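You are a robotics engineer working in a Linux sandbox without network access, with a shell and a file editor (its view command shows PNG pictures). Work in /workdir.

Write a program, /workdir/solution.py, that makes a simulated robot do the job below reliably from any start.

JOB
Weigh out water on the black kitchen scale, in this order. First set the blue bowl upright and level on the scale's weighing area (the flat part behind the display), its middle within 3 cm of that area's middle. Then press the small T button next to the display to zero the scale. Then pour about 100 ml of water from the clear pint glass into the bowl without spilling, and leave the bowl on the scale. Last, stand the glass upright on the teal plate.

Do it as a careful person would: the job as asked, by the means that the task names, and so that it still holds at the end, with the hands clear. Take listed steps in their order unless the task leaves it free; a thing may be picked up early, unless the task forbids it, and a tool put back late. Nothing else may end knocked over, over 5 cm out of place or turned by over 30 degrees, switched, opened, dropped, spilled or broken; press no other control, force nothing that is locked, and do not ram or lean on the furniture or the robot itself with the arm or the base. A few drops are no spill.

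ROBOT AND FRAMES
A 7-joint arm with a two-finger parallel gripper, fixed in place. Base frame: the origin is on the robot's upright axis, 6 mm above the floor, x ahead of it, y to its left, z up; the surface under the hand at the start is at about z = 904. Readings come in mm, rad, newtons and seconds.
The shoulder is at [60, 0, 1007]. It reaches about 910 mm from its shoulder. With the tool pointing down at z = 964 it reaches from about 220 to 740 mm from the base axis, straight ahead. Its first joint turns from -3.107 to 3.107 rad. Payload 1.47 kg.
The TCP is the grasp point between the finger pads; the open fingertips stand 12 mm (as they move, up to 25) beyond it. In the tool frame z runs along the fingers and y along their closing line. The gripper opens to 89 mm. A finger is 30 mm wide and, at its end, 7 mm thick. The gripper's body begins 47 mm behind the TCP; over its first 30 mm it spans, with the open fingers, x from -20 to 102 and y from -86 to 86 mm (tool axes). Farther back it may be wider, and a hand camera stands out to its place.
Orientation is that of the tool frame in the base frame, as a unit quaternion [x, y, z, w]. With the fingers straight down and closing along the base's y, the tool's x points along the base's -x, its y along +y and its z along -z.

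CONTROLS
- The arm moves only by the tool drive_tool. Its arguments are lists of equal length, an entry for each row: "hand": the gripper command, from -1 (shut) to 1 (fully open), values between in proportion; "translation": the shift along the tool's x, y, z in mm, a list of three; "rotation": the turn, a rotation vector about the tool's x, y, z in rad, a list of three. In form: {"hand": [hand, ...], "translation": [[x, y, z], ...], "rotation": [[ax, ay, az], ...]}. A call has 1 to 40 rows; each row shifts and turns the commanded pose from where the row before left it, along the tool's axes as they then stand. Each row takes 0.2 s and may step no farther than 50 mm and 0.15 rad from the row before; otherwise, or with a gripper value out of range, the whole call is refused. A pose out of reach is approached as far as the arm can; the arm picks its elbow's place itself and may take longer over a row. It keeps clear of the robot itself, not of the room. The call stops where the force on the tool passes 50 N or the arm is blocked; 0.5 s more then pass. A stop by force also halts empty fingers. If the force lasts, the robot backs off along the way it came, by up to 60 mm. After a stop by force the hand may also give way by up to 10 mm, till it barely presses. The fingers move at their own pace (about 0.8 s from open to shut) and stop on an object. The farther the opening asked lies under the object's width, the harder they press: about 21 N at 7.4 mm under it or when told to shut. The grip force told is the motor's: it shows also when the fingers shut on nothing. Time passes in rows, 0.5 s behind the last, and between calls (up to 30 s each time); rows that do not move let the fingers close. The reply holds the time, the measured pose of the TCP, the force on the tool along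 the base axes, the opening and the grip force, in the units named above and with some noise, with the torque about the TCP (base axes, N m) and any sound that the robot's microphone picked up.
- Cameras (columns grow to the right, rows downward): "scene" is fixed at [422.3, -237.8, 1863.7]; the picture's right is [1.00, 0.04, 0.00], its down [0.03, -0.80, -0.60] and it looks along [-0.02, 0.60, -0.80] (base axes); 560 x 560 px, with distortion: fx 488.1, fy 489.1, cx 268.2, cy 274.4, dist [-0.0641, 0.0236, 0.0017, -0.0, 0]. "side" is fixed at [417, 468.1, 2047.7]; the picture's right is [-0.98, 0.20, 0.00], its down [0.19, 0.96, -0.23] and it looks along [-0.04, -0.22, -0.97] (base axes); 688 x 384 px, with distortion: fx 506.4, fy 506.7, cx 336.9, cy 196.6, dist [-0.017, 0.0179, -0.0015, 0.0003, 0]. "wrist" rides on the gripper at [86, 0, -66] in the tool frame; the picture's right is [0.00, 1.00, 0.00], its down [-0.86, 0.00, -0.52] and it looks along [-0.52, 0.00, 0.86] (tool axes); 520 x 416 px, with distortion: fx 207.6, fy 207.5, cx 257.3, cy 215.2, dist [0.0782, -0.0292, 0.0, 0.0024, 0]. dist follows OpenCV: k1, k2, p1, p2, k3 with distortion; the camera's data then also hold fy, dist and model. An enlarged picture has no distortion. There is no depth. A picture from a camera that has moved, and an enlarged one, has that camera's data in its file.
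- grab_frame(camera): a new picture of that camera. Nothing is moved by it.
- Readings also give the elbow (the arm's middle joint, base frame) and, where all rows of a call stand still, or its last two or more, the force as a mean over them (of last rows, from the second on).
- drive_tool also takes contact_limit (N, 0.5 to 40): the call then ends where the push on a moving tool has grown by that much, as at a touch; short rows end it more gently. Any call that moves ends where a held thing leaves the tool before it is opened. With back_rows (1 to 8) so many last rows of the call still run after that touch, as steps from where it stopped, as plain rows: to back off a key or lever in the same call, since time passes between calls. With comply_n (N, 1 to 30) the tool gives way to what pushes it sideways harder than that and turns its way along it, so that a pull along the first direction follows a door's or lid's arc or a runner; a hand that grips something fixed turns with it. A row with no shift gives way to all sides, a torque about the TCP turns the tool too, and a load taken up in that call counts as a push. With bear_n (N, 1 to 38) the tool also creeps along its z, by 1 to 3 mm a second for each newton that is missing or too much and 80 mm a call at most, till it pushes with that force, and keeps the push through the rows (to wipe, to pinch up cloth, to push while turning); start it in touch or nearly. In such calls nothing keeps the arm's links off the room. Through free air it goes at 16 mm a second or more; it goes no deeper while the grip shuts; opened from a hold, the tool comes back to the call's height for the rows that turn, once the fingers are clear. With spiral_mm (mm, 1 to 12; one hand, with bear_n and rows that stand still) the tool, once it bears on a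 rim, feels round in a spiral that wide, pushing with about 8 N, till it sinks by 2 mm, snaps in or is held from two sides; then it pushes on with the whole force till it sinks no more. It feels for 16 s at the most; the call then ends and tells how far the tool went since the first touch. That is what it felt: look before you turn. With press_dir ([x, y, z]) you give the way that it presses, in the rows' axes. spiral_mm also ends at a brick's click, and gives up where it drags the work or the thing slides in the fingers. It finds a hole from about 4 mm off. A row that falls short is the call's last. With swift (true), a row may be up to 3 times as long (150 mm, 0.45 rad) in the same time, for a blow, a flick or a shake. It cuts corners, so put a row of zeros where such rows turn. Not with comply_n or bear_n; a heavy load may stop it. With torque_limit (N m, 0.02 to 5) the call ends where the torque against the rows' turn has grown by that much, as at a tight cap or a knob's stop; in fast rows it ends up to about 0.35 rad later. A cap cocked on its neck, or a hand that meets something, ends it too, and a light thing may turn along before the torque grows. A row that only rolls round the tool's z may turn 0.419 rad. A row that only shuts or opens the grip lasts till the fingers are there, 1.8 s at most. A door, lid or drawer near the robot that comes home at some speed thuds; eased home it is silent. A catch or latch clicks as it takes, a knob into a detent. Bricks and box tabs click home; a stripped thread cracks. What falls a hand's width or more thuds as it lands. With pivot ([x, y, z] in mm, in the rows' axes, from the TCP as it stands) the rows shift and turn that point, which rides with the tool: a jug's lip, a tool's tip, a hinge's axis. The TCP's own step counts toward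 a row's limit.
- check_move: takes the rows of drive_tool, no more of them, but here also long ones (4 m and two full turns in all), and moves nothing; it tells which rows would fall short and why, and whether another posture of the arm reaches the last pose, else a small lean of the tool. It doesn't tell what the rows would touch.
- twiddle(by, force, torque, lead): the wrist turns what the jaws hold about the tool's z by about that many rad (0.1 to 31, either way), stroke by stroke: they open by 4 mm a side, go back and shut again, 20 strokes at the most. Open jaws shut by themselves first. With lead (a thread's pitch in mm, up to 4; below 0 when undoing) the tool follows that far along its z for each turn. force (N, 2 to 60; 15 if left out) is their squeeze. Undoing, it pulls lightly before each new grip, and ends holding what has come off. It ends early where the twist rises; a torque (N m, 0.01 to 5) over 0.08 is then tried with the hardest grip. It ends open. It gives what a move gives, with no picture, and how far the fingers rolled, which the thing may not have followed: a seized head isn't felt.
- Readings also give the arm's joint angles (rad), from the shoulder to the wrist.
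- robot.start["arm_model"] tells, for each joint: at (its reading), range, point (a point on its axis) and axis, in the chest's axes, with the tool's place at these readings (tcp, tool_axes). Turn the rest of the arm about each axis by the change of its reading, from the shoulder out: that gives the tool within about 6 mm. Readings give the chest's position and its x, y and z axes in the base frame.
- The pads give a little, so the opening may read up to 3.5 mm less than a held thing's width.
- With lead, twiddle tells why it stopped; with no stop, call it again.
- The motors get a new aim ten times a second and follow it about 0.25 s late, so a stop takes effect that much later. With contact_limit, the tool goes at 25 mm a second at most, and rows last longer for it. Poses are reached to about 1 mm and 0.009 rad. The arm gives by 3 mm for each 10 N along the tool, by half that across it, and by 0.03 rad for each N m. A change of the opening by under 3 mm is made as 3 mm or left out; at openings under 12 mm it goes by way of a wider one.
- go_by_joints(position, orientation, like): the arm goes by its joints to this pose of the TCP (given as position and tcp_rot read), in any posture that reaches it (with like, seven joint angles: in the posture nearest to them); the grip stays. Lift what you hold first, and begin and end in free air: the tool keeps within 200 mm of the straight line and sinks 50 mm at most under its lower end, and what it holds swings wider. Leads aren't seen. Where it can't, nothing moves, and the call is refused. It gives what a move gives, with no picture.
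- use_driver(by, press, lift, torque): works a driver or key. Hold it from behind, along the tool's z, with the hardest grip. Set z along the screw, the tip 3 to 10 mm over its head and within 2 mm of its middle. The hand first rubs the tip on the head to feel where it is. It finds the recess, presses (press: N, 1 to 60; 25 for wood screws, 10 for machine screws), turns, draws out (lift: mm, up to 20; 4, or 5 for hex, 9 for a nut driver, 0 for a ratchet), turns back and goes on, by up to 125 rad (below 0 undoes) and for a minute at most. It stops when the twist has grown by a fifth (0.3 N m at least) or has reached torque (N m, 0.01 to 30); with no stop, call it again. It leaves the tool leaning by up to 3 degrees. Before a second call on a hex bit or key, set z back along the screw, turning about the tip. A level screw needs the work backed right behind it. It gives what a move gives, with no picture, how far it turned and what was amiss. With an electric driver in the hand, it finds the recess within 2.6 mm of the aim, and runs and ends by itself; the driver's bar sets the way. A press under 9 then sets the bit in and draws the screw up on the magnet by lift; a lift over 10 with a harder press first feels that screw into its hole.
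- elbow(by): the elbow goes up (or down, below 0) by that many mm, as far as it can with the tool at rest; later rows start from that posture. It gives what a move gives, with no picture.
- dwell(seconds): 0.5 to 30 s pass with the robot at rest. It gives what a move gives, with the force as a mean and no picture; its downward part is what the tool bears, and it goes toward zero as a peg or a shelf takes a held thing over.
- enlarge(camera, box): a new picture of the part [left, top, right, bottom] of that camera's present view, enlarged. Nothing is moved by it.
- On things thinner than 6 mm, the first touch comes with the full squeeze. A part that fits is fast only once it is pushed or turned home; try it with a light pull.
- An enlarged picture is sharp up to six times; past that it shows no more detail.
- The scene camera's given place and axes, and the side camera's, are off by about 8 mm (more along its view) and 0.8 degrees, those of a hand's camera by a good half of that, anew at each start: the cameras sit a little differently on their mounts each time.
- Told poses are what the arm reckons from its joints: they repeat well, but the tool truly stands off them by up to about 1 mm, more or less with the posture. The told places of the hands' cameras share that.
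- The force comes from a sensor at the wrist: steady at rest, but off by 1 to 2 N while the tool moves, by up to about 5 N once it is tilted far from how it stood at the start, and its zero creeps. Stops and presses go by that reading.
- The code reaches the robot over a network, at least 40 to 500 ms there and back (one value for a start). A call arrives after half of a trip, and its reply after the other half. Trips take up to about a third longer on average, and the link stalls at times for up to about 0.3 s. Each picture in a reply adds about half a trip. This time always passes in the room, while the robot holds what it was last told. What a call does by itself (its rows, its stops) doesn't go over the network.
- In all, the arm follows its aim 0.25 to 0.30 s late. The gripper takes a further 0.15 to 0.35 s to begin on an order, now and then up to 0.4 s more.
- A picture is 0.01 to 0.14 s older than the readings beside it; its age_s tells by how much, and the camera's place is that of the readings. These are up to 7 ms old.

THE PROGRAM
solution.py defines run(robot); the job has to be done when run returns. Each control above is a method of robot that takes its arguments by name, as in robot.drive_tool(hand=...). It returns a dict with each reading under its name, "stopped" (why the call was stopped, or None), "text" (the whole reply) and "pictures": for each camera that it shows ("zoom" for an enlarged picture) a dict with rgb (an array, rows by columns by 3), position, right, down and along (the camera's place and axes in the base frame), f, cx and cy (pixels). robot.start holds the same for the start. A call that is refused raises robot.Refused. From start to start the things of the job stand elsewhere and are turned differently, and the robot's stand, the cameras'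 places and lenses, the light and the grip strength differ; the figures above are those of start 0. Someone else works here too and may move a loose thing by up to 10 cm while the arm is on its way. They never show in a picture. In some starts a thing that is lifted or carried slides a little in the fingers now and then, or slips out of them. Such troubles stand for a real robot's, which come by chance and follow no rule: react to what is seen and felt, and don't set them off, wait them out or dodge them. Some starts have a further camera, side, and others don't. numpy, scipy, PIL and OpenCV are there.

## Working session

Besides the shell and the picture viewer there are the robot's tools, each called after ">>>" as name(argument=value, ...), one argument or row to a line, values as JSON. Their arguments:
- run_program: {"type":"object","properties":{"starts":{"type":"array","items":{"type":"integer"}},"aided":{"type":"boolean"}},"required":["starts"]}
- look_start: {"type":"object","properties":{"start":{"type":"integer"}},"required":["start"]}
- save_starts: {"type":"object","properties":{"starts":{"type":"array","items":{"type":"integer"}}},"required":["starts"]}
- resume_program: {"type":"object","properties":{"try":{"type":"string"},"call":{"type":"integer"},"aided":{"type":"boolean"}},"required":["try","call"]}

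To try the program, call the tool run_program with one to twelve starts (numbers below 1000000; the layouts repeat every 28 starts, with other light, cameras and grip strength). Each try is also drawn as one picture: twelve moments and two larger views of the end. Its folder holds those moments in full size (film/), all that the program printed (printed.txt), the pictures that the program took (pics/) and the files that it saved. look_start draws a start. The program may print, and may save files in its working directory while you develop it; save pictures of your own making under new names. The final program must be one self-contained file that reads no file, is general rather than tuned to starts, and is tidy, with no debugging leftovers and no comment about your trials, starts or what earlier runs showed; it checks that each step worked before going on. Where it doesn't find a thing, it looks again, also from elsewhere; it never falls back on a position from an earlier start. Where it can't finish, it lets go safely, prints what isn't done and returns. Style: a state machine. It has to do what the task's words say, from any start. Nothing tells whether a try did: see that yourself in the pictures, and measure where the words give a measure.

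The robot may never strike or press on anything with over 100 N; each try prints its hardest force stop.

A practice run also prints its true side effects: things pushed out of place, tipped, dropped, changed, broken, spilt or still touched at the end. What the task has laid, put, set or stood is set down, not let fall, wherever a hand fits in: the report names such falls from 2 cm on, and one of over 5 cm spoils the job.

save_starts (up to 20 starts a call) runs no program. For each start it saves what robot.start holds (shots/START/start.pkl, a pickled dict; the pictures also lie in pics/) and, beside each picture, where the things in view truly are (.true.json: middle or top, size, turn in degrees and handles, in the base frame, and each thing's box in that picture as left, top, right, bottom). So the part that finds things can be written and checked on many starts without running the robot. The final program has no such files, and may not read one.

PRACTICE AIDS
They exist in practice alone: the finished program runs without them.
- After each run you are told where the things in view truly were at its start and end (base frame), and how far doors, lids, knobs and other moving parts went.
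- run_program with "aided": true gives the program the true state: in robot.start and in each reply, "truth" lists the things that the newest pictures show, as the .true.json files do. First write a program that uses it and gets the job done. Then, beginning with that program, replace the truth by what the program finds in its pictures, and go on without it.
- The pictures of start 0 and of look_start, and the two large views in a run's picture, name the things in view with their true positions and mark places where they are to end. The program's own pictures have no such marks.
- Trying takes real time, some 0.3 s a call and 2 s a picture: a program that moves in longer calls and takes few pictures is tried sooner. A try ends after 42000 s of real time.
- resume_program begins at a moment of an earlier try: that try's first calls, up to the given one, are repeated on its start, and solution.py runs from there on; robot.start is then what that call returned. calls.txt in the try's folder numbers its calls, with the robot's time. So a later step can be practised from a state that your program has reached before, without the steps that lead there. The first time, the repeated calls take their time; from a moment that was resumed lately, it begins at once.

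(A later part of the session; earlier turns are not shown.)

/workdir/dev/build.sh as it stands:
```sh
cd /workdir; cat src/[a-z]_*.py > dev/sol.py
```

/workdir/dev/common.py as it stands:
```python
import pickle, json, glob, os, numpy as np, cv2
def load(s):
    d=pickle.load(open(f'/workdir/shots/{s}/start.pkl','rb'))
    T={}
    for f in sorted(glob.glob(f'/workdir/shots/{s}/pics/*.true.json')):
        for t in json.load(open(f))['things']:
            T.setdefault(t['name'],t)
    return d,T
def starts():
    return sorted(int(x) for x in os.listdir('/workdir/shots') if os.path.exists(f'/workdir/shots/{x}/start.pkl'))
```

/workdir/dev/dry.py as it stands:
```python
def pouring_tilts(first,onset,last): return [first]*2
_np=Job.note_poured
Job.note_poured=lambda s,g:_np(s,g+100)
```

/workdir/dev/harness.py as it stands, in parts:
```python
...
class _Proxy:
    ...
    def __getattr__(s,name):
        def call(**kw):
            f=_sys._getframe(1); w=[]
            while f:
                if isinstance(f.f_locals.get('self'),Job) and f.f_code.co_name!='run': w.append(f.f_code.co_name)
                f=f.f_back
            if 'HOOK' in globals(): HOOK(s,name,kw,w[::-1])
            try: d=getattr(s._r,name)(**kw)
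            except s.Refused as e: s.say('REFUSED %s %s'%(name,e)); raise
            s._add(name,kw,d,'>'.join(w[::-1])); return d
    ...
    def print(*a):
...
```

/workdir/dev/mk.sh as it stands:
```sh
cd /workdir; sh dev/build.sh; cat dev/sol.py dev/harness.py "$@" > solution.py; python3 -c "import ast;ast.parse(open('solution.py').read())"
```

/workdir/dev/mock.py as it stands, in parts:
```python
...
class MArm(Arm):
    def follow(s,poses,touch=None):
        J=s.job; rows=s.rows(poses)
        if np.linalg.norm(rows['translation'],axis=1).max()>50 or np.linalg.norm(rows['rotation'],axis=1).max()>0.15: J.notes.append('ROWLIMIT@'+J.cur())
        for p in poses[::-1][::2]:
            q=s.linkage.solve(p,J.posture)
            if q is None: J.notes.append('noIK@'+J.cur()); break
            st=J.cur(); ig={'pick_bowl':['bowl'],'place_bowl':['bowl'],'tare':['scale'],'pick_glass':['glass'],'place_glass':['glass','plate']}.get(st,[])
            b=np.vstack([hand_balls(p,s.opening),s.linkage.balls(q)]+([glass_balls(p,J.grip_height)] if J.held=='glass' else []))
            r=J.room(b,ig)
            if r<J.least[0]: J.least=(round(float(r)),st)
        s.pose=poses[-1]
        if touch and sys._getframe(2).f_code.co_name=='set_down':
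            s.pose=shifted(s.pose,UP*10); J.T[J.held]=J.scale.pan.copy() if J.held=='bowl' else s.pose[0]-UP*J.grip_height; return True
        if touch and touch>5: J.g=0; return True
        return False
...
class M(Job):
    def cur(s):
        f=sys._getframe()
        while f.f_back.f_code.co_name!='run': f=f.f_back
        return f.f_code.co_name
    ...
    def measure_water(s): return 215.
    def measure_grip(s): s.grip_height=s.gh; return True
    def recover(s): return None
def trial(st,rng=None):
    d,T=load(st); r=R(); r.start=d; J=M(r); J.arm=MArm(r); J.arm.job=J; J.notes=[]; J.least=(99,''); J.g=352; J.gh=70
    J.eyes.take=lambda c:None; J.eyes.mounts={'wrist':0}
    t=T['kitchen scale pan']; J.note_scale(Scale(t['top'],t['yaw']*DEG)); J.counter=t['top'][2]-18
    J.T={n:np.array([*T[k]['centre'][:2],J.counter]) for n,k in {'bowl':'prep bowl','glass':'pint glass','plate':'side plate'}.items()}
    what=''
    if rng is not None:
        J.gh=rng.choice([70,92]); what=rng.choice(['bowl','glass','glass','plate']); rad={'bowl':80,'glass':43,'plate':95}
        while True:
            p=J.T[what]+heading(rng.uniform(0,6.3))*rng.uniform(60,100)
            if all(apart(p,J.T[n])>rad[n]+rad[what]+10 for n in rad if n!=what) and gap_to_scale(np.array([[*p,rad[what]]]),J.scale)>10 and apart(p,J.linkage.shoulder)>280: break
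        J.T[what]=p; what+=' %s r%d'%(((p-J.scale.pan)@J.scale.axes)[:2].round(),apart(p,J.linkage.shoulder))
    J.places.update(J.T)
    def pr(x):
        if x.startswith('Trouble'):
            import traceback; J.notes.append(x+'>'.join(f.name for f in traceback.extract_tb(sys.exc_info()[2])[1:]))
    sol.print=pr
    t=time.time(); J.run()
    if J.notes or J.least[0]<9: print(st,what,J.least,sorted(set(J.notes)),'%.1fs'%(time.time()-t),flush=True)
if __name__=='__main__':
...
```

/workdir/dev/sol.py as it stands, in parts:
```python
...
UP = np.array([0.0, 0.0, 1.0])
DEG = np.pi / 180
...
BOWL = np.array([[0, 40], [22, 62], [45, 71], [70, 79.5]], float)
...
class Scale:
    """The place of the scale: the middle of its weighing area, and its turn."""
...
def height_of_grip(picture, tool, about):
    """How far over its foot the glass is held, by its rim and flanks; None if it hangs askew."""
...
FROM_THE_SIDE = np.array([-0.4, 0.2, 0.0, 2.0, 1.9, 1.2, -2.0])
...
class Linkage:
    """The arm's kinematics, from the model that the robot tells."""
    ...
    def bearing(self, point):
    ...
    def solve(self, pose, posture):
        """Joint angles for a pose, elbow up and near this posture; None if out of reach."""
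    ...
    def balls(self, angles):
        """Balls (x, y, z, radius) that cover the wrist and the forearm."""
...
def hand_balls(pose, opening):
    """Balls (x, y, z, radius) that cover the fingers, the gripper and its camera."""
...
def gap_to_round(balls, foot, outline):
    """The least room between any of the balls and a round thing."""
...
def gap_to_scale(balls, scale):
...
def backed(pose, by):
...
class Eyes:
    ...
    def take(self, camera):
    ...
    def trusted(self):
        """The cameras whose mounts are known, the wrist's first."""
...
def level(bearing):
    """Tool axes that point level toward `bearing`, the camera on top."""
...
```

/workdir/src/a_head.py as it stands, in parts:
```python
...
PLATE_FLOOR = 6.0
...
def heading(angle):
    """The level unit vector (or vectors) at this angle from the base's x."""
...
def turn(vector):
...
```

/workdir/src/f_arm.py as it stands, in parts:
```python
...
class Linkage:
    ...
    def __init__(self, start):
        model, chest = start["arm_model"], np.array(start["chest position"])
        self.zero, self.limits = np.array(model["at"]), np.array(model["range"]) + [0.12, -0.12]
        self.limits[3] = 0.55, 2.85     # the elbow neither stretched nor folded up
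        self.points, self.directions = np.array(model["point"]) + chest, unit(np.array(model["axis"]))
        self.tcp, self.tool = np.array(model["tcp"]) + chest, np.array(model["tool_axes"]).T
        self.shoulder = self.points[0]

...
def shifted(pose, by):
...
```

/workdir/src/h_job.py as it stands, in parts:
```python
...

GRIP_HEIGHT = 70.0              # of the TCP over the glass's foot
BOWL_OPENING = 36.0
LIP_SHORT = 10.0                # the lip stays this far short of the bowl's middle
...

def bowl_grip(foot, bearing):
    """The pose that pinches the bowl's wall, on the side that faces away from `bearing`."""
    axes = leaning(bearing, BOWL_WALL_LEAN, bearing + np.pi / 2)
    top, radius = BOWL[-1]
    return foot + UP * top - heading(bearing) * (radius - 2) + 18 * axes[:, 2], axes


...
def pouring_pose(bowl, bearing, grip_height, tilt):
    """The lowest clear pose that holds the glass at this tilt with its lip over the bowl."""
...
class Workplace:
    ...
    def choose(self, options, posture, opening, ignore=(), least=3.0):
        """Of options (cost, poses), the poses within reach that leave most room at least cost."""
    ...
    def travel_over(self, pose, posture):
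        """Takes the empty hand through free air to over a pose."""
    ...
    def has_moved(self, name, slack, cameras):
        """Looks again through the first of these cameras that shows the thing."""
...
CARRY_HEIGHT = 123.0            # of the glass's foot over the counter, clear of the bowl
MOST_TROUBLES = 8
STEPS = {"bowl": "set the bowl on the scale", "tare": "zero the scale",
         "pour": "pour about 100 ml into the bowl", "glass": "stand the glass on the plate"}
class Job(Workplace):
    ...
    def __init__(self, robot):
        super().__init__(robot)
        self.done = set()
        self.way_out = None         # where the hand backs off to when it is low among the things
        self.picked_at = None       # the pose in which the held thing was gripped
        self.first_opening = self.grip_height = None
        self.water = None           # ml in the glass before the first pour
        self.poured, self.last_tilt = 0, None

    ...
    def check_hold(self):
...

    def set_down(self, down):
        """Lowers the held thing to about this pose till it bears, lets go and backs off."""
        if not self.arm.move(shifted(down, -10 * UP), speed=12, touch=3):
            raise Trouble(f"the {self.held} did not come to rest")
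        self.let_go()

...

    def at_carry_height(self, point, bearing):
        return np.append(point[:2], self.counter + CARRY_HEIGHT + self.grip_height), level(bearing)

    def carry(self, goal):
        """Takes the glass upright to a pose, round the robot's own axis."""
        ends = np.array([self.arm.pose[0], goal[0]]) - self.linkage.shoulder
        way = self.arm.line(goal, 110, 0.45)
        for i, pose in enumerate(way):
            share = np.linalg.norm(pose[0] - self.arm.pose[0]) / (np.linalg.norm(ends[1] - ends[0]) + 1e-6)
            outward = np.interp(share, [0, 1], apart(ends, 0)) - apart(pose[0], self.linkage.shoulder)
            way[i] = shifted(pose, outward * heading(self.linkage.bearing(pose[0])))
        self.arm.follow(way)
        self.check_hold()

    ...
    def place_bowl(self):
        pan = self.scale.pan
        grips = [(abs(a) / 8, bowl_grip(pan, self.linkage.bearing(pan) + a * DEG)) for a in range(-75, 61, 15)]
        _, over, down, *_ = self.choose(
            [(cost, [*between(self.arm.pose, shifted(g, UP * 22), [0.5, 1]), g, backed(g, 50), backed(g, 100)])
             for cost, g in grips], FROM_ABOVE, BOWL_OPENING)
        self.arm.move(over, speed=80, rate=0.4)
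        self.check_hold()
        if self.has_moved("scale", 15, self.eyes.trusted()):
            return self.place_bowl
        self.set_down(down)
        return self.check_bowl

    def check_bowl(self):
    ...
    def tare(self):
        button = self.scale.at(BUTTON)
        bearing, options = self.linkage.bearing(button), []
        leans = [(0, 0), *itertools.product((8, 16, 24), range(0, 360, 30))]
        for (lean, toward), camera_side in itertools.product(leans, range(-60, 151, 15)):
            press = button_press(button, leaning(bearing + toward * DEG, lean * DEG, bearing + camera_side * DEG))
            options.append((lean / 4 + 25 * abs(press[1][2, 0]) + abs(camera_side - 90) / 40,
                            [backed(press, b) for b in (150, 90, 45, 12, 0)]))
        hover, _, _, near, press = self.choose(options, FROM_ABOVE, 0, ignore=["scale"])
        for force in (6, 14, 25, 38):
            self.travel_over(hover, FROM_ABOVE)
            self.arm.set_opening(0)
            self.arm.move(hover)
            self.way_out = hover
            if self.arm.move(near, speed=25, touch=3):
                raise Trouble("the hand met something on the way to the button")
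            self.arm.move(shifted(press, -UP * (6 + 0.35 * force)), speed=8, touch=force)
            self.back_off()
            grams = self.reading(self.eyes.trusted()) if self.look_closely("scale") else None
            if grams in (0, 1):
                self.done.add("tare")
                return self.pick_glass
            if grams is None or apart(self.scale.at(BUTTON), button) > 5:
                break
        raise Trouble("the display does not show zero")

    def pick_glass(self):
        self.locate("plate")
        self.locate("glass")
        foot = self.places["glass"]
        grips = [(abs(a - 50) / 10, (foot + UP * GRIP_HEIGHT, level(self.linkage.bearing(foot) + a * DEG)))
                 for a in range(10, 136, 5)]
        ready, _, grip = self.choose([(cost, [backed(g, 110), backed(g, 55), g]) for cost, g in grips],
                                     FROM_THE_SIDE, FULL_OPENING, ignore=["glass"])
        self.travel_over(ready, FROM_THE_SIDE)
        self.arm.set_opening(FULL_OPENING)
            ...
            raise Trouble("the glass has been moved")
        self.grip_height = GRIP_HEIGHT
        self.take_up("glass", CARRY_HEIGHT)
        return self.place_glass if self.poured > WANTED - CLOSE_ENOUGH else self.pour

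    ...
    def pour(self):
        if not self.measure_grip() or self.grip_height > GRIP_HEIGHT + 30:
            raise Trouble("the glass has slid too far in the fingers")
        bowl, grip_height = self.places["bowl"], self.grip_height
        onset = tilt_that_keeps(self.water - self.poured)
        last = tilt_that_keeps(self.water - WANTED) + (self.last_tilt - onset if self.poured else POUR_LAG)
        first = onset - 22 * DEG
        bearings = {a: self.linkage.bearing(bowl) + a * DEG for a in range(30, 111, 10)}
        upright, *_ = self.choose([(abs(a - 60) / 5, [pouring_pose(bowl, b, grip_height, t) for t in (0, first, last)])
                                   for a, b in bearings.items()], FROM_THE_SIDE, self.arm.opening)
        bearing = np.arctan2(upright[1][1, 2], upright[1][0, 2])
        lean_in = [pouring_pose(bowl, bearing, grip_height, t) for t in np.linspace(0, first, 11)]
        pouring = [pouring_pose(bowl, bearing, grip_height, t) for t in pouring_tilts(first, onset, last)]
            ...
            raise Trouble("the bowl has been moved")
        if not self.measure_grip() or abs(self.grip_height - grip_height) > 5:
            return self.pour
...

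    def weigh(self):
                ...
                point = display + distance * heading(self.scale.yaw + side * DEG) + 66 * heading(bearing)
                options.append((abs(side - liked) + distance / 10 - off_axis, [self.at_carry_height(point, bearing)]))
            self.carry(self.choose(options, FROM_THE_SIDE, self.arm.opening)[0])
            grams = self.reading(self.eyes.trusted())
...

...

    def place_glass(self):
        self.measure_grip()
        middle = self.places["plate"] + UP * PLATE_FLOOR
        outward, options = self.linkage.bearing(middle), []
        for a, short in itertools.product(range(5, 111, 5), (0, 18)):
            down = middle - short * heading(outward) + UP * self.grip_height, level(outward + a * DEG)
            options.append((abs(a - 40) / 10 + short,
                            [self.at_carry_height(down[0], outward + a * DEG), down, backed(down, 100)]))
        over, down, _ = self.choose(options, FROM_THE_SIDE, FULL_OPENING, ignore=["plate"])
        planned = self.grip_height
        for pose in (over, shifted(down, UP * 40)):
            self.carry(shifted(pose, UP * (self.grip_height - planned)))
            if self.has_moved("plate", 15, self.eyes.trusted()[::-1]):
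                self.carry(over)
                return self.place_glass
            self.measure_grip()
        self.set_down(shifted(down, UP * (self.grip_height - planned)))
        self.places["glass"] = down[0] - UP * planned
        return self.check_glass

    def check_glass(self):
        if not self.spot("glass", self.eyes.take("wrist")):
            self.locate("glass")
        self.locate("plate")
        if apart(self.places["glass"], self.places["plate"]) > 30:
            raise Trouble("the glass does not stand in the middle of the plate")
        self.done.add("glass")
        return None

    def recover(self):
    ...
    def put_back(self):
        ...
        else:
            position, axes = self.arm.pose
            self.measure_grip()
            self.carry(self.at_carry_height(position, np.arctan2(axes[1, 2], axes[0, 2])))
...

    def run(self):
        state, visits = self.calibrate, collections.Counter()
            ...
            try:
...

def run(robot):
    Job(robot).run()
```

```bash
cd /workdir/dev; export OMP_NUM_THREADS=1; python3 - <<'E'
from common import *
from sol import *
for s in starts()[:27]:
    d,T=load(s); K=Linkage(d); t=T['kitchen scale pan']; S=Scale(t['top'],t['yaw']*DEG); z=S.pan[2]-18
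    p=np.array([*T['side plate']['centre'][:2],z+6]); row=''
    for a in range(5,100,5):
        pose=(p+UP*70,level(K.bearing(p)+a*DEG)); q=K.solve(pose,FROM_THE_SIDE); q2=K.solve(backed(pose,100),FROM_THE_SIDE)
        if q is None or q2 is None: continue
        g=[min(gap_to_round(b,S.pan,BOWL),gap_to_scale(b,S)) for b in (np.vstack([hand_balls(pose,89),K.balls(q)]),np.vstack([hand_balls(backed(pose,100),89),K.balls(q2)]))]
        if min(g)>25: row=''; break
        row+=' %d:%d/%d'%(a,*g)
    if row: print(s,((p-S.pan)@S.axes).round(),((K.shoulder-S.pan)@S.axes).round(),row)
E
python3 mont.py 2 700 560 ../shots/14/pics/*scene.png ../shots/14/pics/*side.png
```

```text
2 [ 41. 307. -12.] [ -22. -493.   79.]  10:-32/-43 15:-15/-26 20:-21/-15 25:-29/-16 30:-35/-2 35:-24/19 40:-5/43 45:8/55 50:16/61 55:14/70 60:13/82
14 [-26. 270. -12.] [-100. -565.   82.]  10:-45/-45 15:-45/-44 20:-45/-43 25:-45/-42 30:-43/-34 35:-51/-25 40:-49/-11 45:-51/5 50:-43/14
```

View /tmp/m.png

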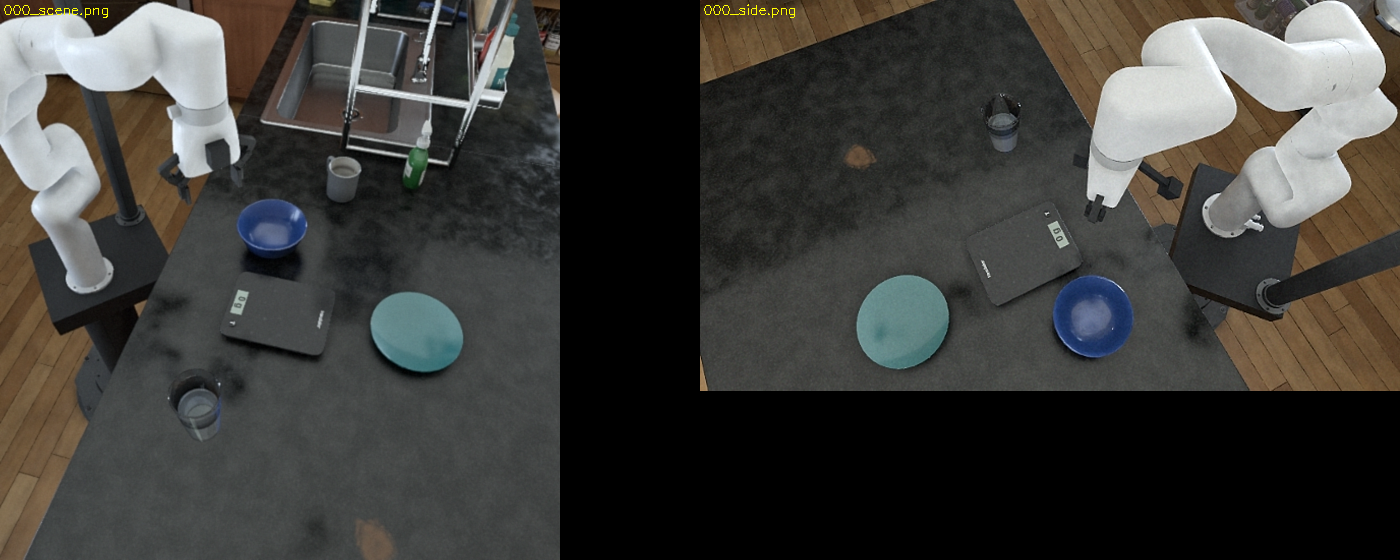

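```bash
cd /workdir; python3 - <<'E'
p='src/h_job.py'; s=open(p).read()
def rep(a,b):
    global s
    assert s.count(a)==1,(s.count(a),a); s=s.replace(a,b)
def cut(a,b,new):
    global s
    i=s.index(a); j=s.index(b,i); s=s[:i]+new+s[j:]
rep('''GRIP_HEIGHT = 70.0              # of the TCP over the glass's foot
''','''Grip = collections.namedtuple("Grip", "height pitch short")     # of the TCP: over the glass's foot, before its axis
LEVEL_GRIP = Grip(70.0, 0.0, 0.0)           # to pour with
STEEP_GRIP = Grip(85.0, 20 * DEG, 8.0)      # to reach over the bowl with
''')
rep('''def bowl_grip(''','''def bearing_of(pose):
    return np.arctan2(pose[1][1, 2], pose[1][0, 2])


def glass_grip(foot, bearing, grip):
    """The pose that points toward `bearing` and holds the glass upright on this foot."""
    return foot + UP * grip.height - heading(bearing) * grip.short, level(bearing) @ turn([0, -grip.pitch, 0])


def bowl_grip(''')
rep('''        self.first_opening = self.grip_height = None
''','''        self.first_opening = None
        self.grip, self.slid = LEVEL_GRIP, 0.0
''')
cut('    def measure_grip','    def set_down','''    def measure_slide(self):
        """Finds how far the glass has slid down in the fingers; tells whether it is seen to hang straight."""
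        self.check_hold()
        self.slid = (self.arm.opening - self.first_opening) / WIDENING
        if self.grip is not LEVEL_GRIP:
            return False
        height = height_of_grip(self.eyes.take("wrist"), self.arm.pose, self.grip.height + self.slid)
        if height is not None:
            self.slid = height - self.grip.height
        return height is not None

''')
rep("shifted(down, -10 * UP), speed=12","shifted(down, -15 * UP), speed=12")
cut('    def at_carry_height','    def carry','''    def holding_glass(self, place, bearing, height):
        """The pose that holds the glass's foot this high over the counter."""
        return glass_grip(np.append(place[:2], self.counter + height + self.slid), bearing, self.grip)

''')
rep('''MOST_TROUBLES = 8
''','''WIDENING = 0.15                 # of the fingers' opening, for each mm that the glass slides down
MOST_TROUBLES = 8
''')
cut('''        grips = [(abs(a - 50) / 10, (foot''','''        self.travel_over(ready''','''        grips = [(abs(a - 50) / 10, glass_grip(foot, self.linkage.bearing(foot) + a * DEG, self.grip))
                 for a in range(10, 136, 5)]
        ready, _, grip, _ = self.choose(
            [(cost, [backed(g, 110), backed(g, 55), g, shifted(g, UP * CARRY_HEIGHT)]) for cost, g in grips],
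            FROM_THE_SIDE, FULL_OPENING, ignore=["glass"])
''')
rep('''        self.grip_height = GRIP_HEIGHT
''','''        self.slid = 0.0
''')
rep('''        if not self.measure_grip() or self.grip_height > GRIP_HEIGHT + 30:''','''        if not self.measure_slide() or self.slid > 30:''')
rep('''        bowl, grip_height = self.places["bowl"], self.grip_height
''','''        bowl, grip_height = self.places["bowl"], self.grip.height + self.slid
''')
rep('''        bearings = {a: self.linkage.bearing(bowl) + a * DEG for a in range(30, 111, 10)}
        upright, *_ = self.choose([(abs(a - 60) / 5, [pouring_pose(bowl, b, grip_height, t) for t in (0, first, last)])
                                   for a, b in bearings.items()], FROM_THE_SIDE, self.arm.opening)
        bearing = np.arctan2(upright[1][1, 2], upright[1][0, 2])
''','''        bearings = [(abs(a - 60) / 5, self.linkage.bearing(bowl) + a * DEG) for a in range(30, 111, 10)]
        upright, *_ = self.choose([(cost, [pouring_pose(bowl, b, grip_height, t) for t in (0, first, last)])
                                   for cost, b in bearings], FROM_THE_SIDE, self.arm.opening)
        bearing = bearing_of(upright)
''')
rep("not self.measure_grip() or abs(self.grip_height - grip_height) > 5","not self.measure_slide() or abs(self.grip.height + self.slid - grip_height) > 5")
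rep("[self.at_carry_height(point, bearing)]))","\n                                [self.holding_glass(point, bearing, CARRY_HEIGHT)]))")
s=s.replace("off_axis, \n","off_axis,\n")
cut('    def place_glass','    def check_glass','''    def place_glass(self):
        self.measure_slide()
        outward, options = self.linkage.bearing(self.places["plate"]), []
        for a, short in itertools.product(range(5, 111, 5), (0, 18)):
            foot, bearing = self.places["plate"] - short * heading(outward), outward + a * DEG
            down = self.holding_glass(foot, bearing, PLATE_FLOOR)
            over = self.holding_glass(foot - 30 * heading(outward), bearing, CARRY_HEIGHT)
            options.append((abs(a - 40) / 10 + short, [over, shifted(down, UP * 40), down, backed(down, 100)]))
        try:
            over, _, down, _ = self.choose(options, FROM_THE_SIDE, FULL_OPENING, ignore=["plate"], least=15)
        except Trouble:
            self.put_back()
            self.grip = STEEP_GRIP
            return self.pick_glass
        bearing = bearing_of(down)
        foot = down[0] + heading(bearing) * self.grip.short
        self.carry(over)
        for height in (80, 40):
            self.measure_slide()
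            self.carry(self.holding_glass(foot, bearing, height))
            if self.has_moved("plate", 15, self.eyes.trusted()[::-1]):
                self.carry(over)
                return self.place_glass
        self.measure_slide()
        self.set_down(self.holding_glass(foot, bearing, PLATE_FLOOR))
        self.places["glass"] = np.append(foot[:2], self.counter + PLATE_FLOOR)
        return self.check_glass

''')
cut('''            position, axes = self.arm.pose
            self.measure_grip()''','''        self.set_down(down)

    def run''','''            self.measure_slide()
            self.carry(self.holding_glass(self.arm.pose[0], bearing_of(self.arm.pose), CARRY_HEIGHT))
            for height in (CARRY_HEIGHT, 40):
                self.carry(shifted(down, UP * (height + self.slid)))
                self.measure_slide()
            down = shifted(down, UP * self.slid)
''')
s=s.replace("self.measure_grip()","self.measure_slide()")
open(p,'w').write(s)
p='src/f_arm.py'; s=open(p).read(); rep("0.55, 2.85","0.45, 2.85"); open(p,'w').write(s)
E
sed -i 's/def measure_grip(s): s.grip_height=s.gh; return True/def measure_slide(s): s.slid=s.gh-70; return True/; s/J.grip_height/(J.grip.height+J.slid)/g; s/if J.held==.glass. else \[\]/if J.held=="glass" and J.grip is LEVEL_GRIP else []/; s/if J.notes or J.least\[0\]<9: print(st,what,/if J.notes or J.least[0]<9 or J.grip is STEEP_GRIP: print(st,what,J.grip.height,/' dev/mock.py
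sed -i 's/measure_grip/measure_slide/g; s/s.grip_height/s.slid/' dev/job_log.py
sh dev/build.sh; cd dev; export OMP_NUM_THREADS=1; python3 mock.py 0 > /tmp/o0 & python3 mock.py 6; wait; cat /tmp/o0
```

```text
5 plate [338. 356.] r934 85.0 (11, 'place_bowl') [] 4.5s
6 glass [  98. -186.] r409 70.0 (2, 'tare') [] 0.9s
13 plate [160. 431.] r932 85.0 (11, 'place_bowl') [] 4.8s
14 plate [-113.  280.] r844 85.0 (10, 'pour') [] 1.1s
25 bowl [-215.   30.] r563 70.0 (11, 'place_bowl') ['noIK@pour'] 0.8s
26 glass [ 172. -157.] r405 70.0 (8, 'tare') [] 0.7s
6 plate [245. 304.] r903 70.0 (11, 'place_bowl') ['noIK@place_glass'] 1.1s
14 glass [265. -18.] r657 85.0 (10, 'pour') [] 1.1s
15 glass [347. -69.] r343 70.0 (11, 'place_bowl') ['noIK@pour'] 0.8s
25 plate [305. -35.] r513 70.0 (10, 'pour') ['noIK@pour'] 0.8s
2 glass [151. -45.] r480 70.0 (8, 'tare') [] 0.8s
14 bowl [-252.  -97.] r491 85.0 (10, 'pour') [] 1.1s
15 plate [212. 383.] r805 70.0 (11, 'place_bowl') ['noIK@pour'] 0.9s
19 glass [ 131. -174.] r349 70.0 (8, 'tare') ['noIK@pick_glass'] 0.8s
20 plate [203. 314.] r883 70.0 (11, 'place_bowl') ['noIK@place_glass'] 0.9s
25 glass [  62. -182.] r292 70.0 (-1, 'tare') [] 0.9s
0 glass [ 133. -189.] r314 70.0 (8, 'tare') [] 0.8s
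14 plate [-50. 209.] r775 85.0 (10, 'pour') ['noIK@place_glass'] 1.0s
15 plate [297. 399.] r812 70.0 (11, 'place_bowl') ['noIK@pour'] 0.9s
16 plate [293. 332.] r903 70.0 (10, 'pour') ['noIK@place_glass'] 1.1s
25 glass [ 202. -229.] r294 70.0 (10, 'pour') ['noIK@pour'] 0.8s
13 bowl [-185.  -93.] r452 70.0 (10, 'pour') ['noIK@pick_bowl'] 0.8s
14 glass [ 230. -167.] r517 85.0 (11, 'place_bowl') [] 1.0s
25 bowl [-270.  -13.] r553 70.0 (10, 'pour') ['noIK@pour'] 0.9s
26 glass [ 157. -132.] r423 70.0 (7, 'tare') [] 0.8s
5 plate [359. 311.] r891 70.0 (11, 'place_bowl') ['noIK@place_glass'] 1.1s
6 glass [ 110. -204.] r390 70.0 (8, 'tare') [] 0.8s
14 glass [ 330. -125.] r615 85.0 (11, 'place_bowl') [] 1.0s
26 glass [160. -87.] r467 70.0 (6, 'tare') [] 1.3s
14  85.0 (10, 'pour') [] 1.1s
25  70.0 (10, 'pour') ['noIK@pour'] 1.1s
```

```bash
cd /workdir; cat > dev/ed.py <<'E'
class F:
    def __init__(s,p): s.p='/workdir/src/'+p; s.s=open(s.p).read()
    def rep(s,a,b):
        assert s.s.count(a)==1,(s.s.count(a),a); s.s=s.s.replace(a,b); open(s.p,'w').write(s.s)
    def cut(s,a,b,new):
        i=s.s.index(a); j=s.s.index(b,i); s.s=s.s[:i]+new+s.s[j:]; open(s.p,'w').write(s.s)
E
cd dev; python3 - <<'E'
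from ed import F
f=F('h_job.py')
f.cut('    def run(self):','def run(robot)','''    def attempt(self, state):
        try:
            return state()
        except (Trouble, self.arm.robot.Refused) as trouble:
            print(f"Trouble: {trouble}.")
            return self.recover

    def run(self):
        state, visits = self.calibrate, collections.Counter()
        while state and visits[state] < MOST_VISITS:
            visits[state] += 1
            state = self.attempt(state)
        if state:
            self.attempt(self.recover)
        for name, step in STEPS.items():
            if name not in self.done:
                print(f"Not done: {step}.")


''')
f.rep('MOST_TROUBLES = 8','MOST_VISITS = 8                 # to any one state')
f.rep('''for b in (150, 90, 45, 12, 0)]))
        hover, _, _, near, press''','''for b in (150, 100, 70, 50, 30, 12, 0)]))
        hover, *_, near, press''')
E
cd ..; sed -i "s/f.f_code.co_name!='run'/f.f_code.co_name not in('run','attempt') and w[-1:]!=[f.f_code.co_name]/" dev/harness.py; sed -i "s/co_name!='run'/co_name!='attempt'/" dev/mock.py; sh dev/mk.sh dev/job_log.py dev/dry.py
```

```text
(no output)
```

>>> run_program(
  starts=[10,14,25,13,15,16,17,18],
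  aided=true,
)

```text
start 10: the program ran to its end; ended at 154 s after 113 calls; force stops 0; side effects: none; picture: runs/012_start10/film.png
truly, at the start (base frame, mm): prep bowl middle [54.0, 582.0, 939.0], turned -72.0 degrees; kitchen scale pan top [266.0, 475.0, 922.0], turned -43.0 degrees; kitchen scale tare button middle [235.0, 361.0, 923.0], slid to -0.0 (shut 0.0, open 2.0); pint glass middle [575.0, 298.0, 978.0], turned 106.0 degrees; side plate middle [491.0, 601.0, 913.0], turned 106.0 degrees; kitchen scale middle [254.0, 462.0, 913.0], turned -43.0 degrees
truly, at the end (base frame, mm): prep bowl middle [266.0, 475.0, 957.0], turned -96.0 degrees; kitchen scale pan top [266.0, 475.0, 922.0], turned -43.0 degrees; kitchen scale tare button middle [235.0, 361.0, 923.0], slid to -0.0 (shut 0.0, open 2.0); pint glass middle [492.0, 598.0, 984.0], turned 120.0 degrees; side plate middle [491.0, 601.0, 913.0], turned 106.0 degrees; kitchen scale middle [254.0, 462.0, 913.0], turned -43.0 degrees
truly, parts that move: kitchen scale tare button slides from 0 (shut) to 2 (open) mm: -0 at the start, -0 to 1.1 on the way, -0 at the end
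water 214.7
The scale shows 100 g.
real 567 s

start 14: the program ran to its end; ended at 355 s after 216 calls; force stops 0; side effects: none; picture: runs/012_start14/film.png
truly, at the start (base frame, mm): prep bowl middle [322.0, 417.0, 943.0], turned -38.0 degrees; kitchen scale pan top [518.0, 345.0, 925.0], turned -43.0 degrees; kitchen scale tare button middle [488.0, 231.0, 926.0], slid to -0.0 (shut 0.0, open 2.0); pint glass middle [651.0, 91.0, 981.0], turned 1.0 degrees; side plate middle [683.0, 560.0, 917.0], turned 105.0 degrees; kitchen scale middle [506.0, 331.0, 916.0], turned -43.0 degrees
truly, at the end (base frame, mm): prep bowl middle [518.0, 350.0, 961.0], turned -55.0 degrees; kitchen scale pan top [518.0, 345.0, 925.0], turned -43.0 degrees; kitchen scale tare button middle [488.0, 231.0, 926.0], slid to -0.0 (shut 0.0, open 2.0); pint glass middle [683.0, 559.0, 987.0], turned -14.0 degrees; side plate middle [683.0, 560.0, 917.0], turned 105.0 degrees; kitchen scale middle [506.0, 332.0, 916.0], turned -43.0 degrees
truly, parts that move: kitchen scale tare button slides from 0 (shut) to 2 (open) mm: -0 at the start, -0 to 1.1 on the way, -0 at the end
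Trouble: the bowl is no longer before the hand.
Trouble: the bowl is no longer before the hand.
Trouble: the bowl is no longer before the hand.
Trouble: the bowl is no longer before the hand.
water 215.9
The scale shows 100 g.
real 994 s

start 25: the program ran to its end; ended at 197 s after 137 calls; force stops 0; side effects: none; picture: runs/012_start25/film.png
truly, at the start (base frame, mm): prep bowl middle [507.0, 226.0, 955.0], turned 68.0 degrees; kitchen scale pan top [534.0, 13.0, 938.0], turned -93.0 degrees; kitchen scale tare button middle [427.0, -36.0, 939.0], slid to -0.0 (shut 0.0, open 2.0); pint glass middle [339.0, -125.0, 994.0], turned -81.0 degrees; side plate middle [559.0, -292.0, 929.0], turned -160.0 degrees; kitchen scale middle [516.0, 14.0, 929.0], turned -93.0 degrees
truly, at the end (base frame, mm): prep bowl middle [535.0, 16.0, 973.0], turned 44.0 degrees; kitchen scale pan top [534.0, 13.0, 938.0], turned -93.0 degrees; kitchen scale tare button middle [427.0, -36.0, 939.0], slid to -0.0 (shut 0.0, open 2.0); pint glass middle [554.0, -290.0, 1000.0], turned -109.0 degrees; side plate middle [559.0, -292.0, 929.0], turned -160.0 degrees; kitchen scale middle [516.0, 14.0, 929.0], turned -93.0 degrees
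truly, parts that move: kitchen scale tare button slides from 0 (shut) to 2 (open) mm: -0 at the start, -0 to 1.5 on the way, -0 at the end
Trouble: the water line is not seen.
water 215.5
The scale shows 100 g.
real 653 s

start 13: the program ran to its end; ended at 180 s after 114 calls; force stops 0; side effects: none; picture: runs/012_start13/film.png
truly, at the start (base frame, mm): prep bowl middle [556.0, -129.0, 937.0], turned -165.0 degrees; kitchen scale pan top [433.0, -322.0, 920.0], turned -134.0 degrees; kitchen scale tare button middle [320.0, -289.0, 921.0], slid to -0.0 (shut 0.0, open 2.0); pint glass middle [295.0, -691.0, 976.0], turned -46.0 degrees; side plate middle [574.0, -664.0, 911.0], turned -131.0 degrees
truly, at the end (base frame, mm): prep bowl middle [431.0, -323.0, 955.0], turned 120.0 degrees; kitchen scale pan top [433.0, -322.0, 920.0], turned -134.0 degrees; kitchen scale tare button middle [320.0, -289.0, 921.0], slid to -0.0 (shut 0.0, open 2.0); pint glass middle [574.0, -662.0, 982.0], turned -47.0 degrees; side plate middle [574.0, -664.0, 911.0], turned -131.0 degrees; kitchen scale middle [420.0, -309.0, 911.0], turned -134.0 degrees
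truly, parts that move: kitchen scale tare button slides from 0 (shut) to 2 (open) mm: -0 at the start, -0 to 1.4 on the way, -0 at the end
water 214.0
The scale shows 100 g.
real 568 s

start 15: the program ran to its end; ended at 173 s after 114 calls; force stops 0; side effects: none; picture: runs/012_start15/film.png
truly, at the start (base frame, mm): prep bowl middle [697.0, 216.0, 937.0], turned -81.0 degrees; kitchen scale pan top [595.0, 6.0, 919.0], turned -129.0 degrees; kitchen scale tare button middle [480.0, 29.0, 920.0], slid to -0.0 (shut 0.0, open 2.0); pint glass middle [388.0, -170.0, 975.0], turned 70.0 degrees; side plate middle [664.0, -428.0, 911.0], turned -86.0 degrees
truly, at the end (base frame, mm): prep bowl middle [597.0, 10.0, 955.0], turned -98.0 degrees; kitchen scale pan top [595.0, 6.0, 919.0], turned -129.0 degrees; kitchen scale tare button middle [480.0, 29.0, 920.0], slid to -0.0 (shut 0.0, open 2.0); pint glass middle [665.0, -425.0, 981.0], turned 46.0 degrees; side plate middle [664.0, -428.0, 911.0], turned -86.0 degrees
truly, parts that move: kitchen scale tare button slides from 0 (shut) to 2 (open) mm: -0 at the start, -0 to 0.8 on the way, -0 at the end
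water 215.5
The scale shows 100 g.
real 619 s

start 16: the program ran to its end; ended at 203 s after 131 calls; force stops 0; side effects: none; picture: runs/012_start16/film.png
truly, at the start (base frame, mm): prep bowl middle [131.0, 636.0, 954.0], turned -68.0 degrees; kitchen scale pan top [344.0, 517.0, 937.0], turned -46.0 degrees; kitchen scale tare button middle [308.0, 405.0, 938.0], slid to -0.0 (shut 0.0, open 2.0); pint glass middle [536.0, 167.0, 993.0], turned 55.0 degrees; side plate middle [693.0, 504.0, 928.0], turned 121.0 degrees; kitchen scale middle [331.0, 504.0, 928.0], turned -46.0 degrees
truly, at the end (base frame, mm): prep bowl middle [349.0, 512.0, 972.0], turned -100.0 degrees; kitchen scale pan top [344.0, 517.0, 937.0], turned -46.0 degrees; kitchen scale tare button middle [308.0, 405.0, 938.0], slid to -0.0 (shut 0.0, open 2.0); pint glass middle [690.0, 504.0, 999.0], turned 66.0 degrees; side plate middle [693.0, 504.0, 928.0], turned 121.0 degrees; kitchen scale middle [331.0, 504.0, 928.0], turned -46.0 degrees
truly, parts that move: kitchen scale tare button slides from 0 (shut) to 2 (open) mm: -0 at the start, -0 to 1.3 on the way, -0 at the end; soap dispenser pump slides from 0 (shut) to 13 (open) mm: -0 at the start, -0 to -0 on the way, -0 at the end
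Trouble: the bowl has been moved.
water 215.9
The scale shows 100 g.
real 702 s

start 17: the program ran to its end; ended at 148 s after 113 calls; force stops 0; side effects: none; picture: runs/012_start17/film.png
truly, at the start (base frame, mm): prep bowl middle [178.0, 494.0, 936.0], turned 30.0 degrees; kitchen scale pan top [373.0, 376.0, 918.0], turned -51.0 degrees; kitchen scale tare button middle [326.0, 268.0, 919.0], slid to -0.0 (shut 0.0, open 2.0); pint glass middle [470.0, 225.0, 974.0], turned 126.0 degrees; side plate middle [661.0, 276.0, 910.0], turned -124.0 degrees; kitchen scale middle [359.0, 365.0, 909.0], turned -51.0 degrees
truly, at the end (base frame, mm): prep bowl middle [377.0, 374.0, 954.0], turned -2.0 degrees; kitchen scale pan top [373.0, 376.0, 918.0], turned -51.0 degrees; kitchen scale tare button middle [326.0, 268.0, 919.0], slid to -0.0 (shut 0.0, open 2.0); pint glass middle [660.0, 274.0, 980.0], turned 109.0 degrees; side plate middle [661.0, 276.0, 910.0], turned -124.0 degrees; kitchen scale middle [359.0, 365.0, 909.0], turned -51.0 degrees
truly, parts that move: kitchen scale tare button slides from 0 (shut) to 2 (open) mm: -0 at the start, -0 to 1.1 on the way, -0 at the end
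water 214.7
The scale shows 100 g.
real 516 s

start 18: the program ran to its end; ended at 170 s after 114 calls; force stops 0; side effects: none; picture: runs/012_start18/film.png
truly, at the start (base frame, mm): prep bowl middle [45.0, 645.0, 940.0], turned 15.0 degrees; kitchen scale pan top [243.0, 521.0, 922.0], turned -44.0 degrees; kitchen scale tare button middle [211.0, 407.0, 923.0], slid to -0.0 (shut 0.0, open 2.0); pint glass middle [495.0, 299.0, 978.0], turned 21.0 degrees; side plate middle [431.0, 680.0, 914.0], turned 19.0 degrees; kitchen scale middle [230.0, 508.0, 913.0], turned -44.0 degrees
truly, at the end (base frame, mm): prep bowl middle [245.0, 521.0, 958.0], turned -8.0 degrees; kitchen scale pan top [243.0, 521.0, 922.0], turned -44.0 degrees; kitchen scale tare button middle [211.0, 407.0, 923.0], slid to -0.0 (shut 0.0, open 2.0); pint glass middle [430.0, 677.0, 984.0], turned 37.0 degrees; side plate middle [431.0, 680.0, 914.0], turned 19.0 degrees; kitchen scale middle [230.0, 508.0, 913.0], turned -44.0 degrees
truly, parts that move: kitchen scale tare button slides from 0 (shut) to 2 (open) mm: -0 at the start, -0 to 0.9 on the way, -0 at the end; soap dispenser pump slides from 0 (shut) to 13 (open) mm: -0 at the start, -0 to -0 on the way, -0 at the end
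water 212.9
The scale shows 100 g.
real 584 s
```

```bash
cd /workdir; cat > dev/brief.sh <<'E'
# brief.sh run [from to]
sed -E 's/^ *([0-9]+) +[0-9]+s +([a-z_:]+) +([a-z_><]+) +t=([0-9.]+) p=(\[[^]]*\]) w=([0-9.]+).* q=\[[^]]*\]/\1 \3 t\4 \5 w\6/; s/^ *([0-9]+) +[0-9]+s +(grab_frame|enlarge):([a-z]+).*/\1:\3/; s/STOP stopped in row ([0-9]+): the force on the tool changed by as much[^[]*/TOUCH /; s/ +/ /g' /workdir/runs/$1/log.txt | awk -v a=${2:-0} -v b=${3:-9999} '{if($1~/^[0-9]/)n=$1+0; if(n>=a&&n<=b){ if($1~/^[0-9]+$/) printf "\n%s",$0; else printf " %s",$0}} END{print ""}'
E
sh dev/brief.sh 012_start14 18 32; sh dev/brief.sh 012_start16 18 30; sh dev/brief.sh 012_start10 18 34;  sh dev/brief.sh 012_start25 56 72; grep -h "False" runs/012_start*/log.txt | sort | uniq -c; for s in 10 13 14 15 16 17 18 25; do grep -h -E "rough" runs/012_start$s/log.txt | sed -E 's/.*rough//; s/ +/ /g' | tr '\n' ' '; echo; done
```

```text
 18:wrist  # .spot scale True [3.6 0.8 1. ] 19:wrist 20:scene 21:side 22:wrist  # .spot bowl True [-0.5 -0.3 0.6]  # .rough bowl True [-0.5 -0.3 0.6]  # .rough glass True [-13. -7. 0.6]  # .spot plate True [-1.7 -5.4 0.6]  # .rough plate True [-1.7 -5.4 0.6]
23 pick_bowl>locate>look_closely>face>travel_over t28.9 [305, 364, 1170] w88.9 24:wrist  # .spot bowl True [-1.4 -0.5 0.6]
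25 pick_bowl t31.8 [264, 326, 1055] w35.7 26:wrist  # .spot bowl True [-0.6 -0.1 0.6]
27 pick_bowl>close_in t35.3 [271, 337, 1026] w35.7 28:wrist  # .spot bowl True [-2.2 -2.5 0.6]
29 pick_bowl>close_in t38.4 [275, 341, 1003] w35.7 30:wrist  # .spot bowl False False  # Trouble: the bowl is no longer before the hand.
31 recover>back_off t41.4 [264, 327, 1055] w35.7
32 recover>rise t43.4 [264, 326, 1158] w35.7
 18:wrist  # .spot scale True [ -4. -2.2 -11. ] 19:wrist 20:scene 21:side 22:wrist  # .spot bowl True [-3.1 -2.1 0.5]  # .rough bowl True [-3.1 -2.1 0.5]  # .rough glass True [-18. 7. 0.5]  # .spot plate True [-6.1 -2.5 0.5]  # .rough plate True [-6.1 -2.5 0.5]
23 pick_bowl>locate>look_closely>face>travel_over t27.9 [136, 580, 1182] w88.9 24:wrist  # .spot bowl True [-1.7 -1.4 0.5]
25 pick_bowl t30.7 [118, 530, 1066] w35.6 26:wrist  # .spot bowl True [-2.3 -1. 0.5]
27 pick_bowl>close_in t33.9 [119, 540, 1038] w35.6 [bowl [76, 640, 954] tilt 0] 28:wrist  # .spot bowl True [-1.8 -0.6 0.5]
29 pick_bowl>close_in>back_off t36.3 [118, 529, 1067] w35.6  # Trouble: the bowl has been moved.
30 recover>rise t38.2 [117, 529, 1169] w35.6
 18:wrist  # .spot scale True [ 4. -0.5 4. ] 19:wrist 20:scene 21:side 22:wrist  # .spot bowl True [-0.6 -0.1 0.8]  # .rough bowl True [-0.6 -0.1 0.8]  # .rough glass True [-15. -10. 0.8]  # .spot plate True [-1.2 -6. 0.8]  # .rough plate True [-1.2 -6. 0.8]
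23 pick_bowl>locate>look_closely>face>travel_over t20.1 [68, 530, 1167] w88.9 24:wrist  # .spot bowl True [ 0.1 -0.6 0.8]
25 pick_bowl t22.3 [55, 476, 1052] w36.0 26:wrist  # .spot bowl True [ 0.2 -1.1 0.8]
27 pick_bowl>close_in t25.2 [56, 486, 1024] w36.0 28:wrist  # .spot bowl True [ 0.2 -0.2 0.8]
29 pick_bowl>close_in t27.8 [55, 495, 1000] w36.0 30:wrist  # .spot bowl True [0. 0.5 0.8]
31 pick_bowl>close_in t31.1 [55, 512, 958] w36.0
32 pick_bowl>take_up t34.0 [55, 511, 958] w3.6 [bowl [53, 581, 941] tilt 2]
33 pick_bowl>take_up t35.8 [55, 511, 999] w3.6 [bowl [53, 581, 983] tilt 3]
34 place_bowl t39.7 [239, 409, 997] w3.6 [bowl [266, 474, 981] tilt 2]

56 tare>look_closely>face>travel_over t84.7 [422, -1, 1170] w0.0 57:wrist  # .spot scale True [-1.9 2.4 0.4] 58:wrist 59:wrist 60:wrist 61:wrist  # .reading 0
62 pick_glass>locate>look_closely>face>travel_over t89.1 [410, -325, 1180] w0.0 63:wrist  # .spot plate True [-2.5 2.5 0.4]
64 pick_glass>locate>look_closely>face>travel_over t94.5 [204, -15, 1170] w0.0 65:wrist  # .spot glass True [-2.5 1.5 0.4]
66 pick_glass>travel_over t99.3 [253, -196, 1170] w0.0
67 pick_glass t101.7 [253, -196, 1170] w88.8 68:wrist  # .spot glass True [-0.5 2.5 0.4]
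69 pick_glass t104.0 [253, -195, 1105] w88.8 70:wrist  # .spot glass True [-1. 1. 0.4]
71 pick_glass t106.2 [254, -196, 1050] w88.8 72:wrist  # .spot glass True [-2.5 0.5 0.4]
      4     # .grip False 0.0
     19     # .spot bowl False False
      1     # .spot scale False False
 scale True [13.7 -1.2 4. ]  bowl True [-0.6 -0.1 0.8]  glass True [-15. -10. 0.8]  plate True [-1.2 -6. 0.8] 
 scale True [-3.2 17.2 6. ]  bowl True [-2.1 -0. 0.2]  glass True [-11. -5. 0.2]  plate True [-4.6 5. 0.2] 
 scale True [ 10.6 -16. 1. ]  bowl True [-0.5 -0.3 0.6]  glass True [-13. -7. 0.6]  plate True [-1.7 -5.4 0.6] 
 scale True [-17.3 -26.1 7. ]  bowl True [-0.3 1.4 0.9]  glass True [-2. -4. 0.9]  plate True [-4.5 5.6 0.9] 
 scale True [-35.6 13.3 -11. ]  bowl True [-3.1 -2.1 0.5]  glass True [-18. 7. 0.5]  plate True [-6.1 -2.5 0.5] 
 scale True [-4.9 5.9 8. ]  bowl True [ 4.1 -0.8 1.2]  glass True [-12. -9. 1.2]  plate True [-4.3 -1.6 1.2] 
 scale True [ -4.5 -13.5 4. ]  bowl True [ 3.6 -1.5 1.2]  glass True [ -1. -11. 1.2]  plate True [ 0.9 -6.6 1.2] 
 scale True [ 4.5 24.3 -12. ]  bowl True [-0.2 -2.6 0.4]  glass True [-7. -7. 0.4]  plate True [-4.3 4.4 0.4] 
```

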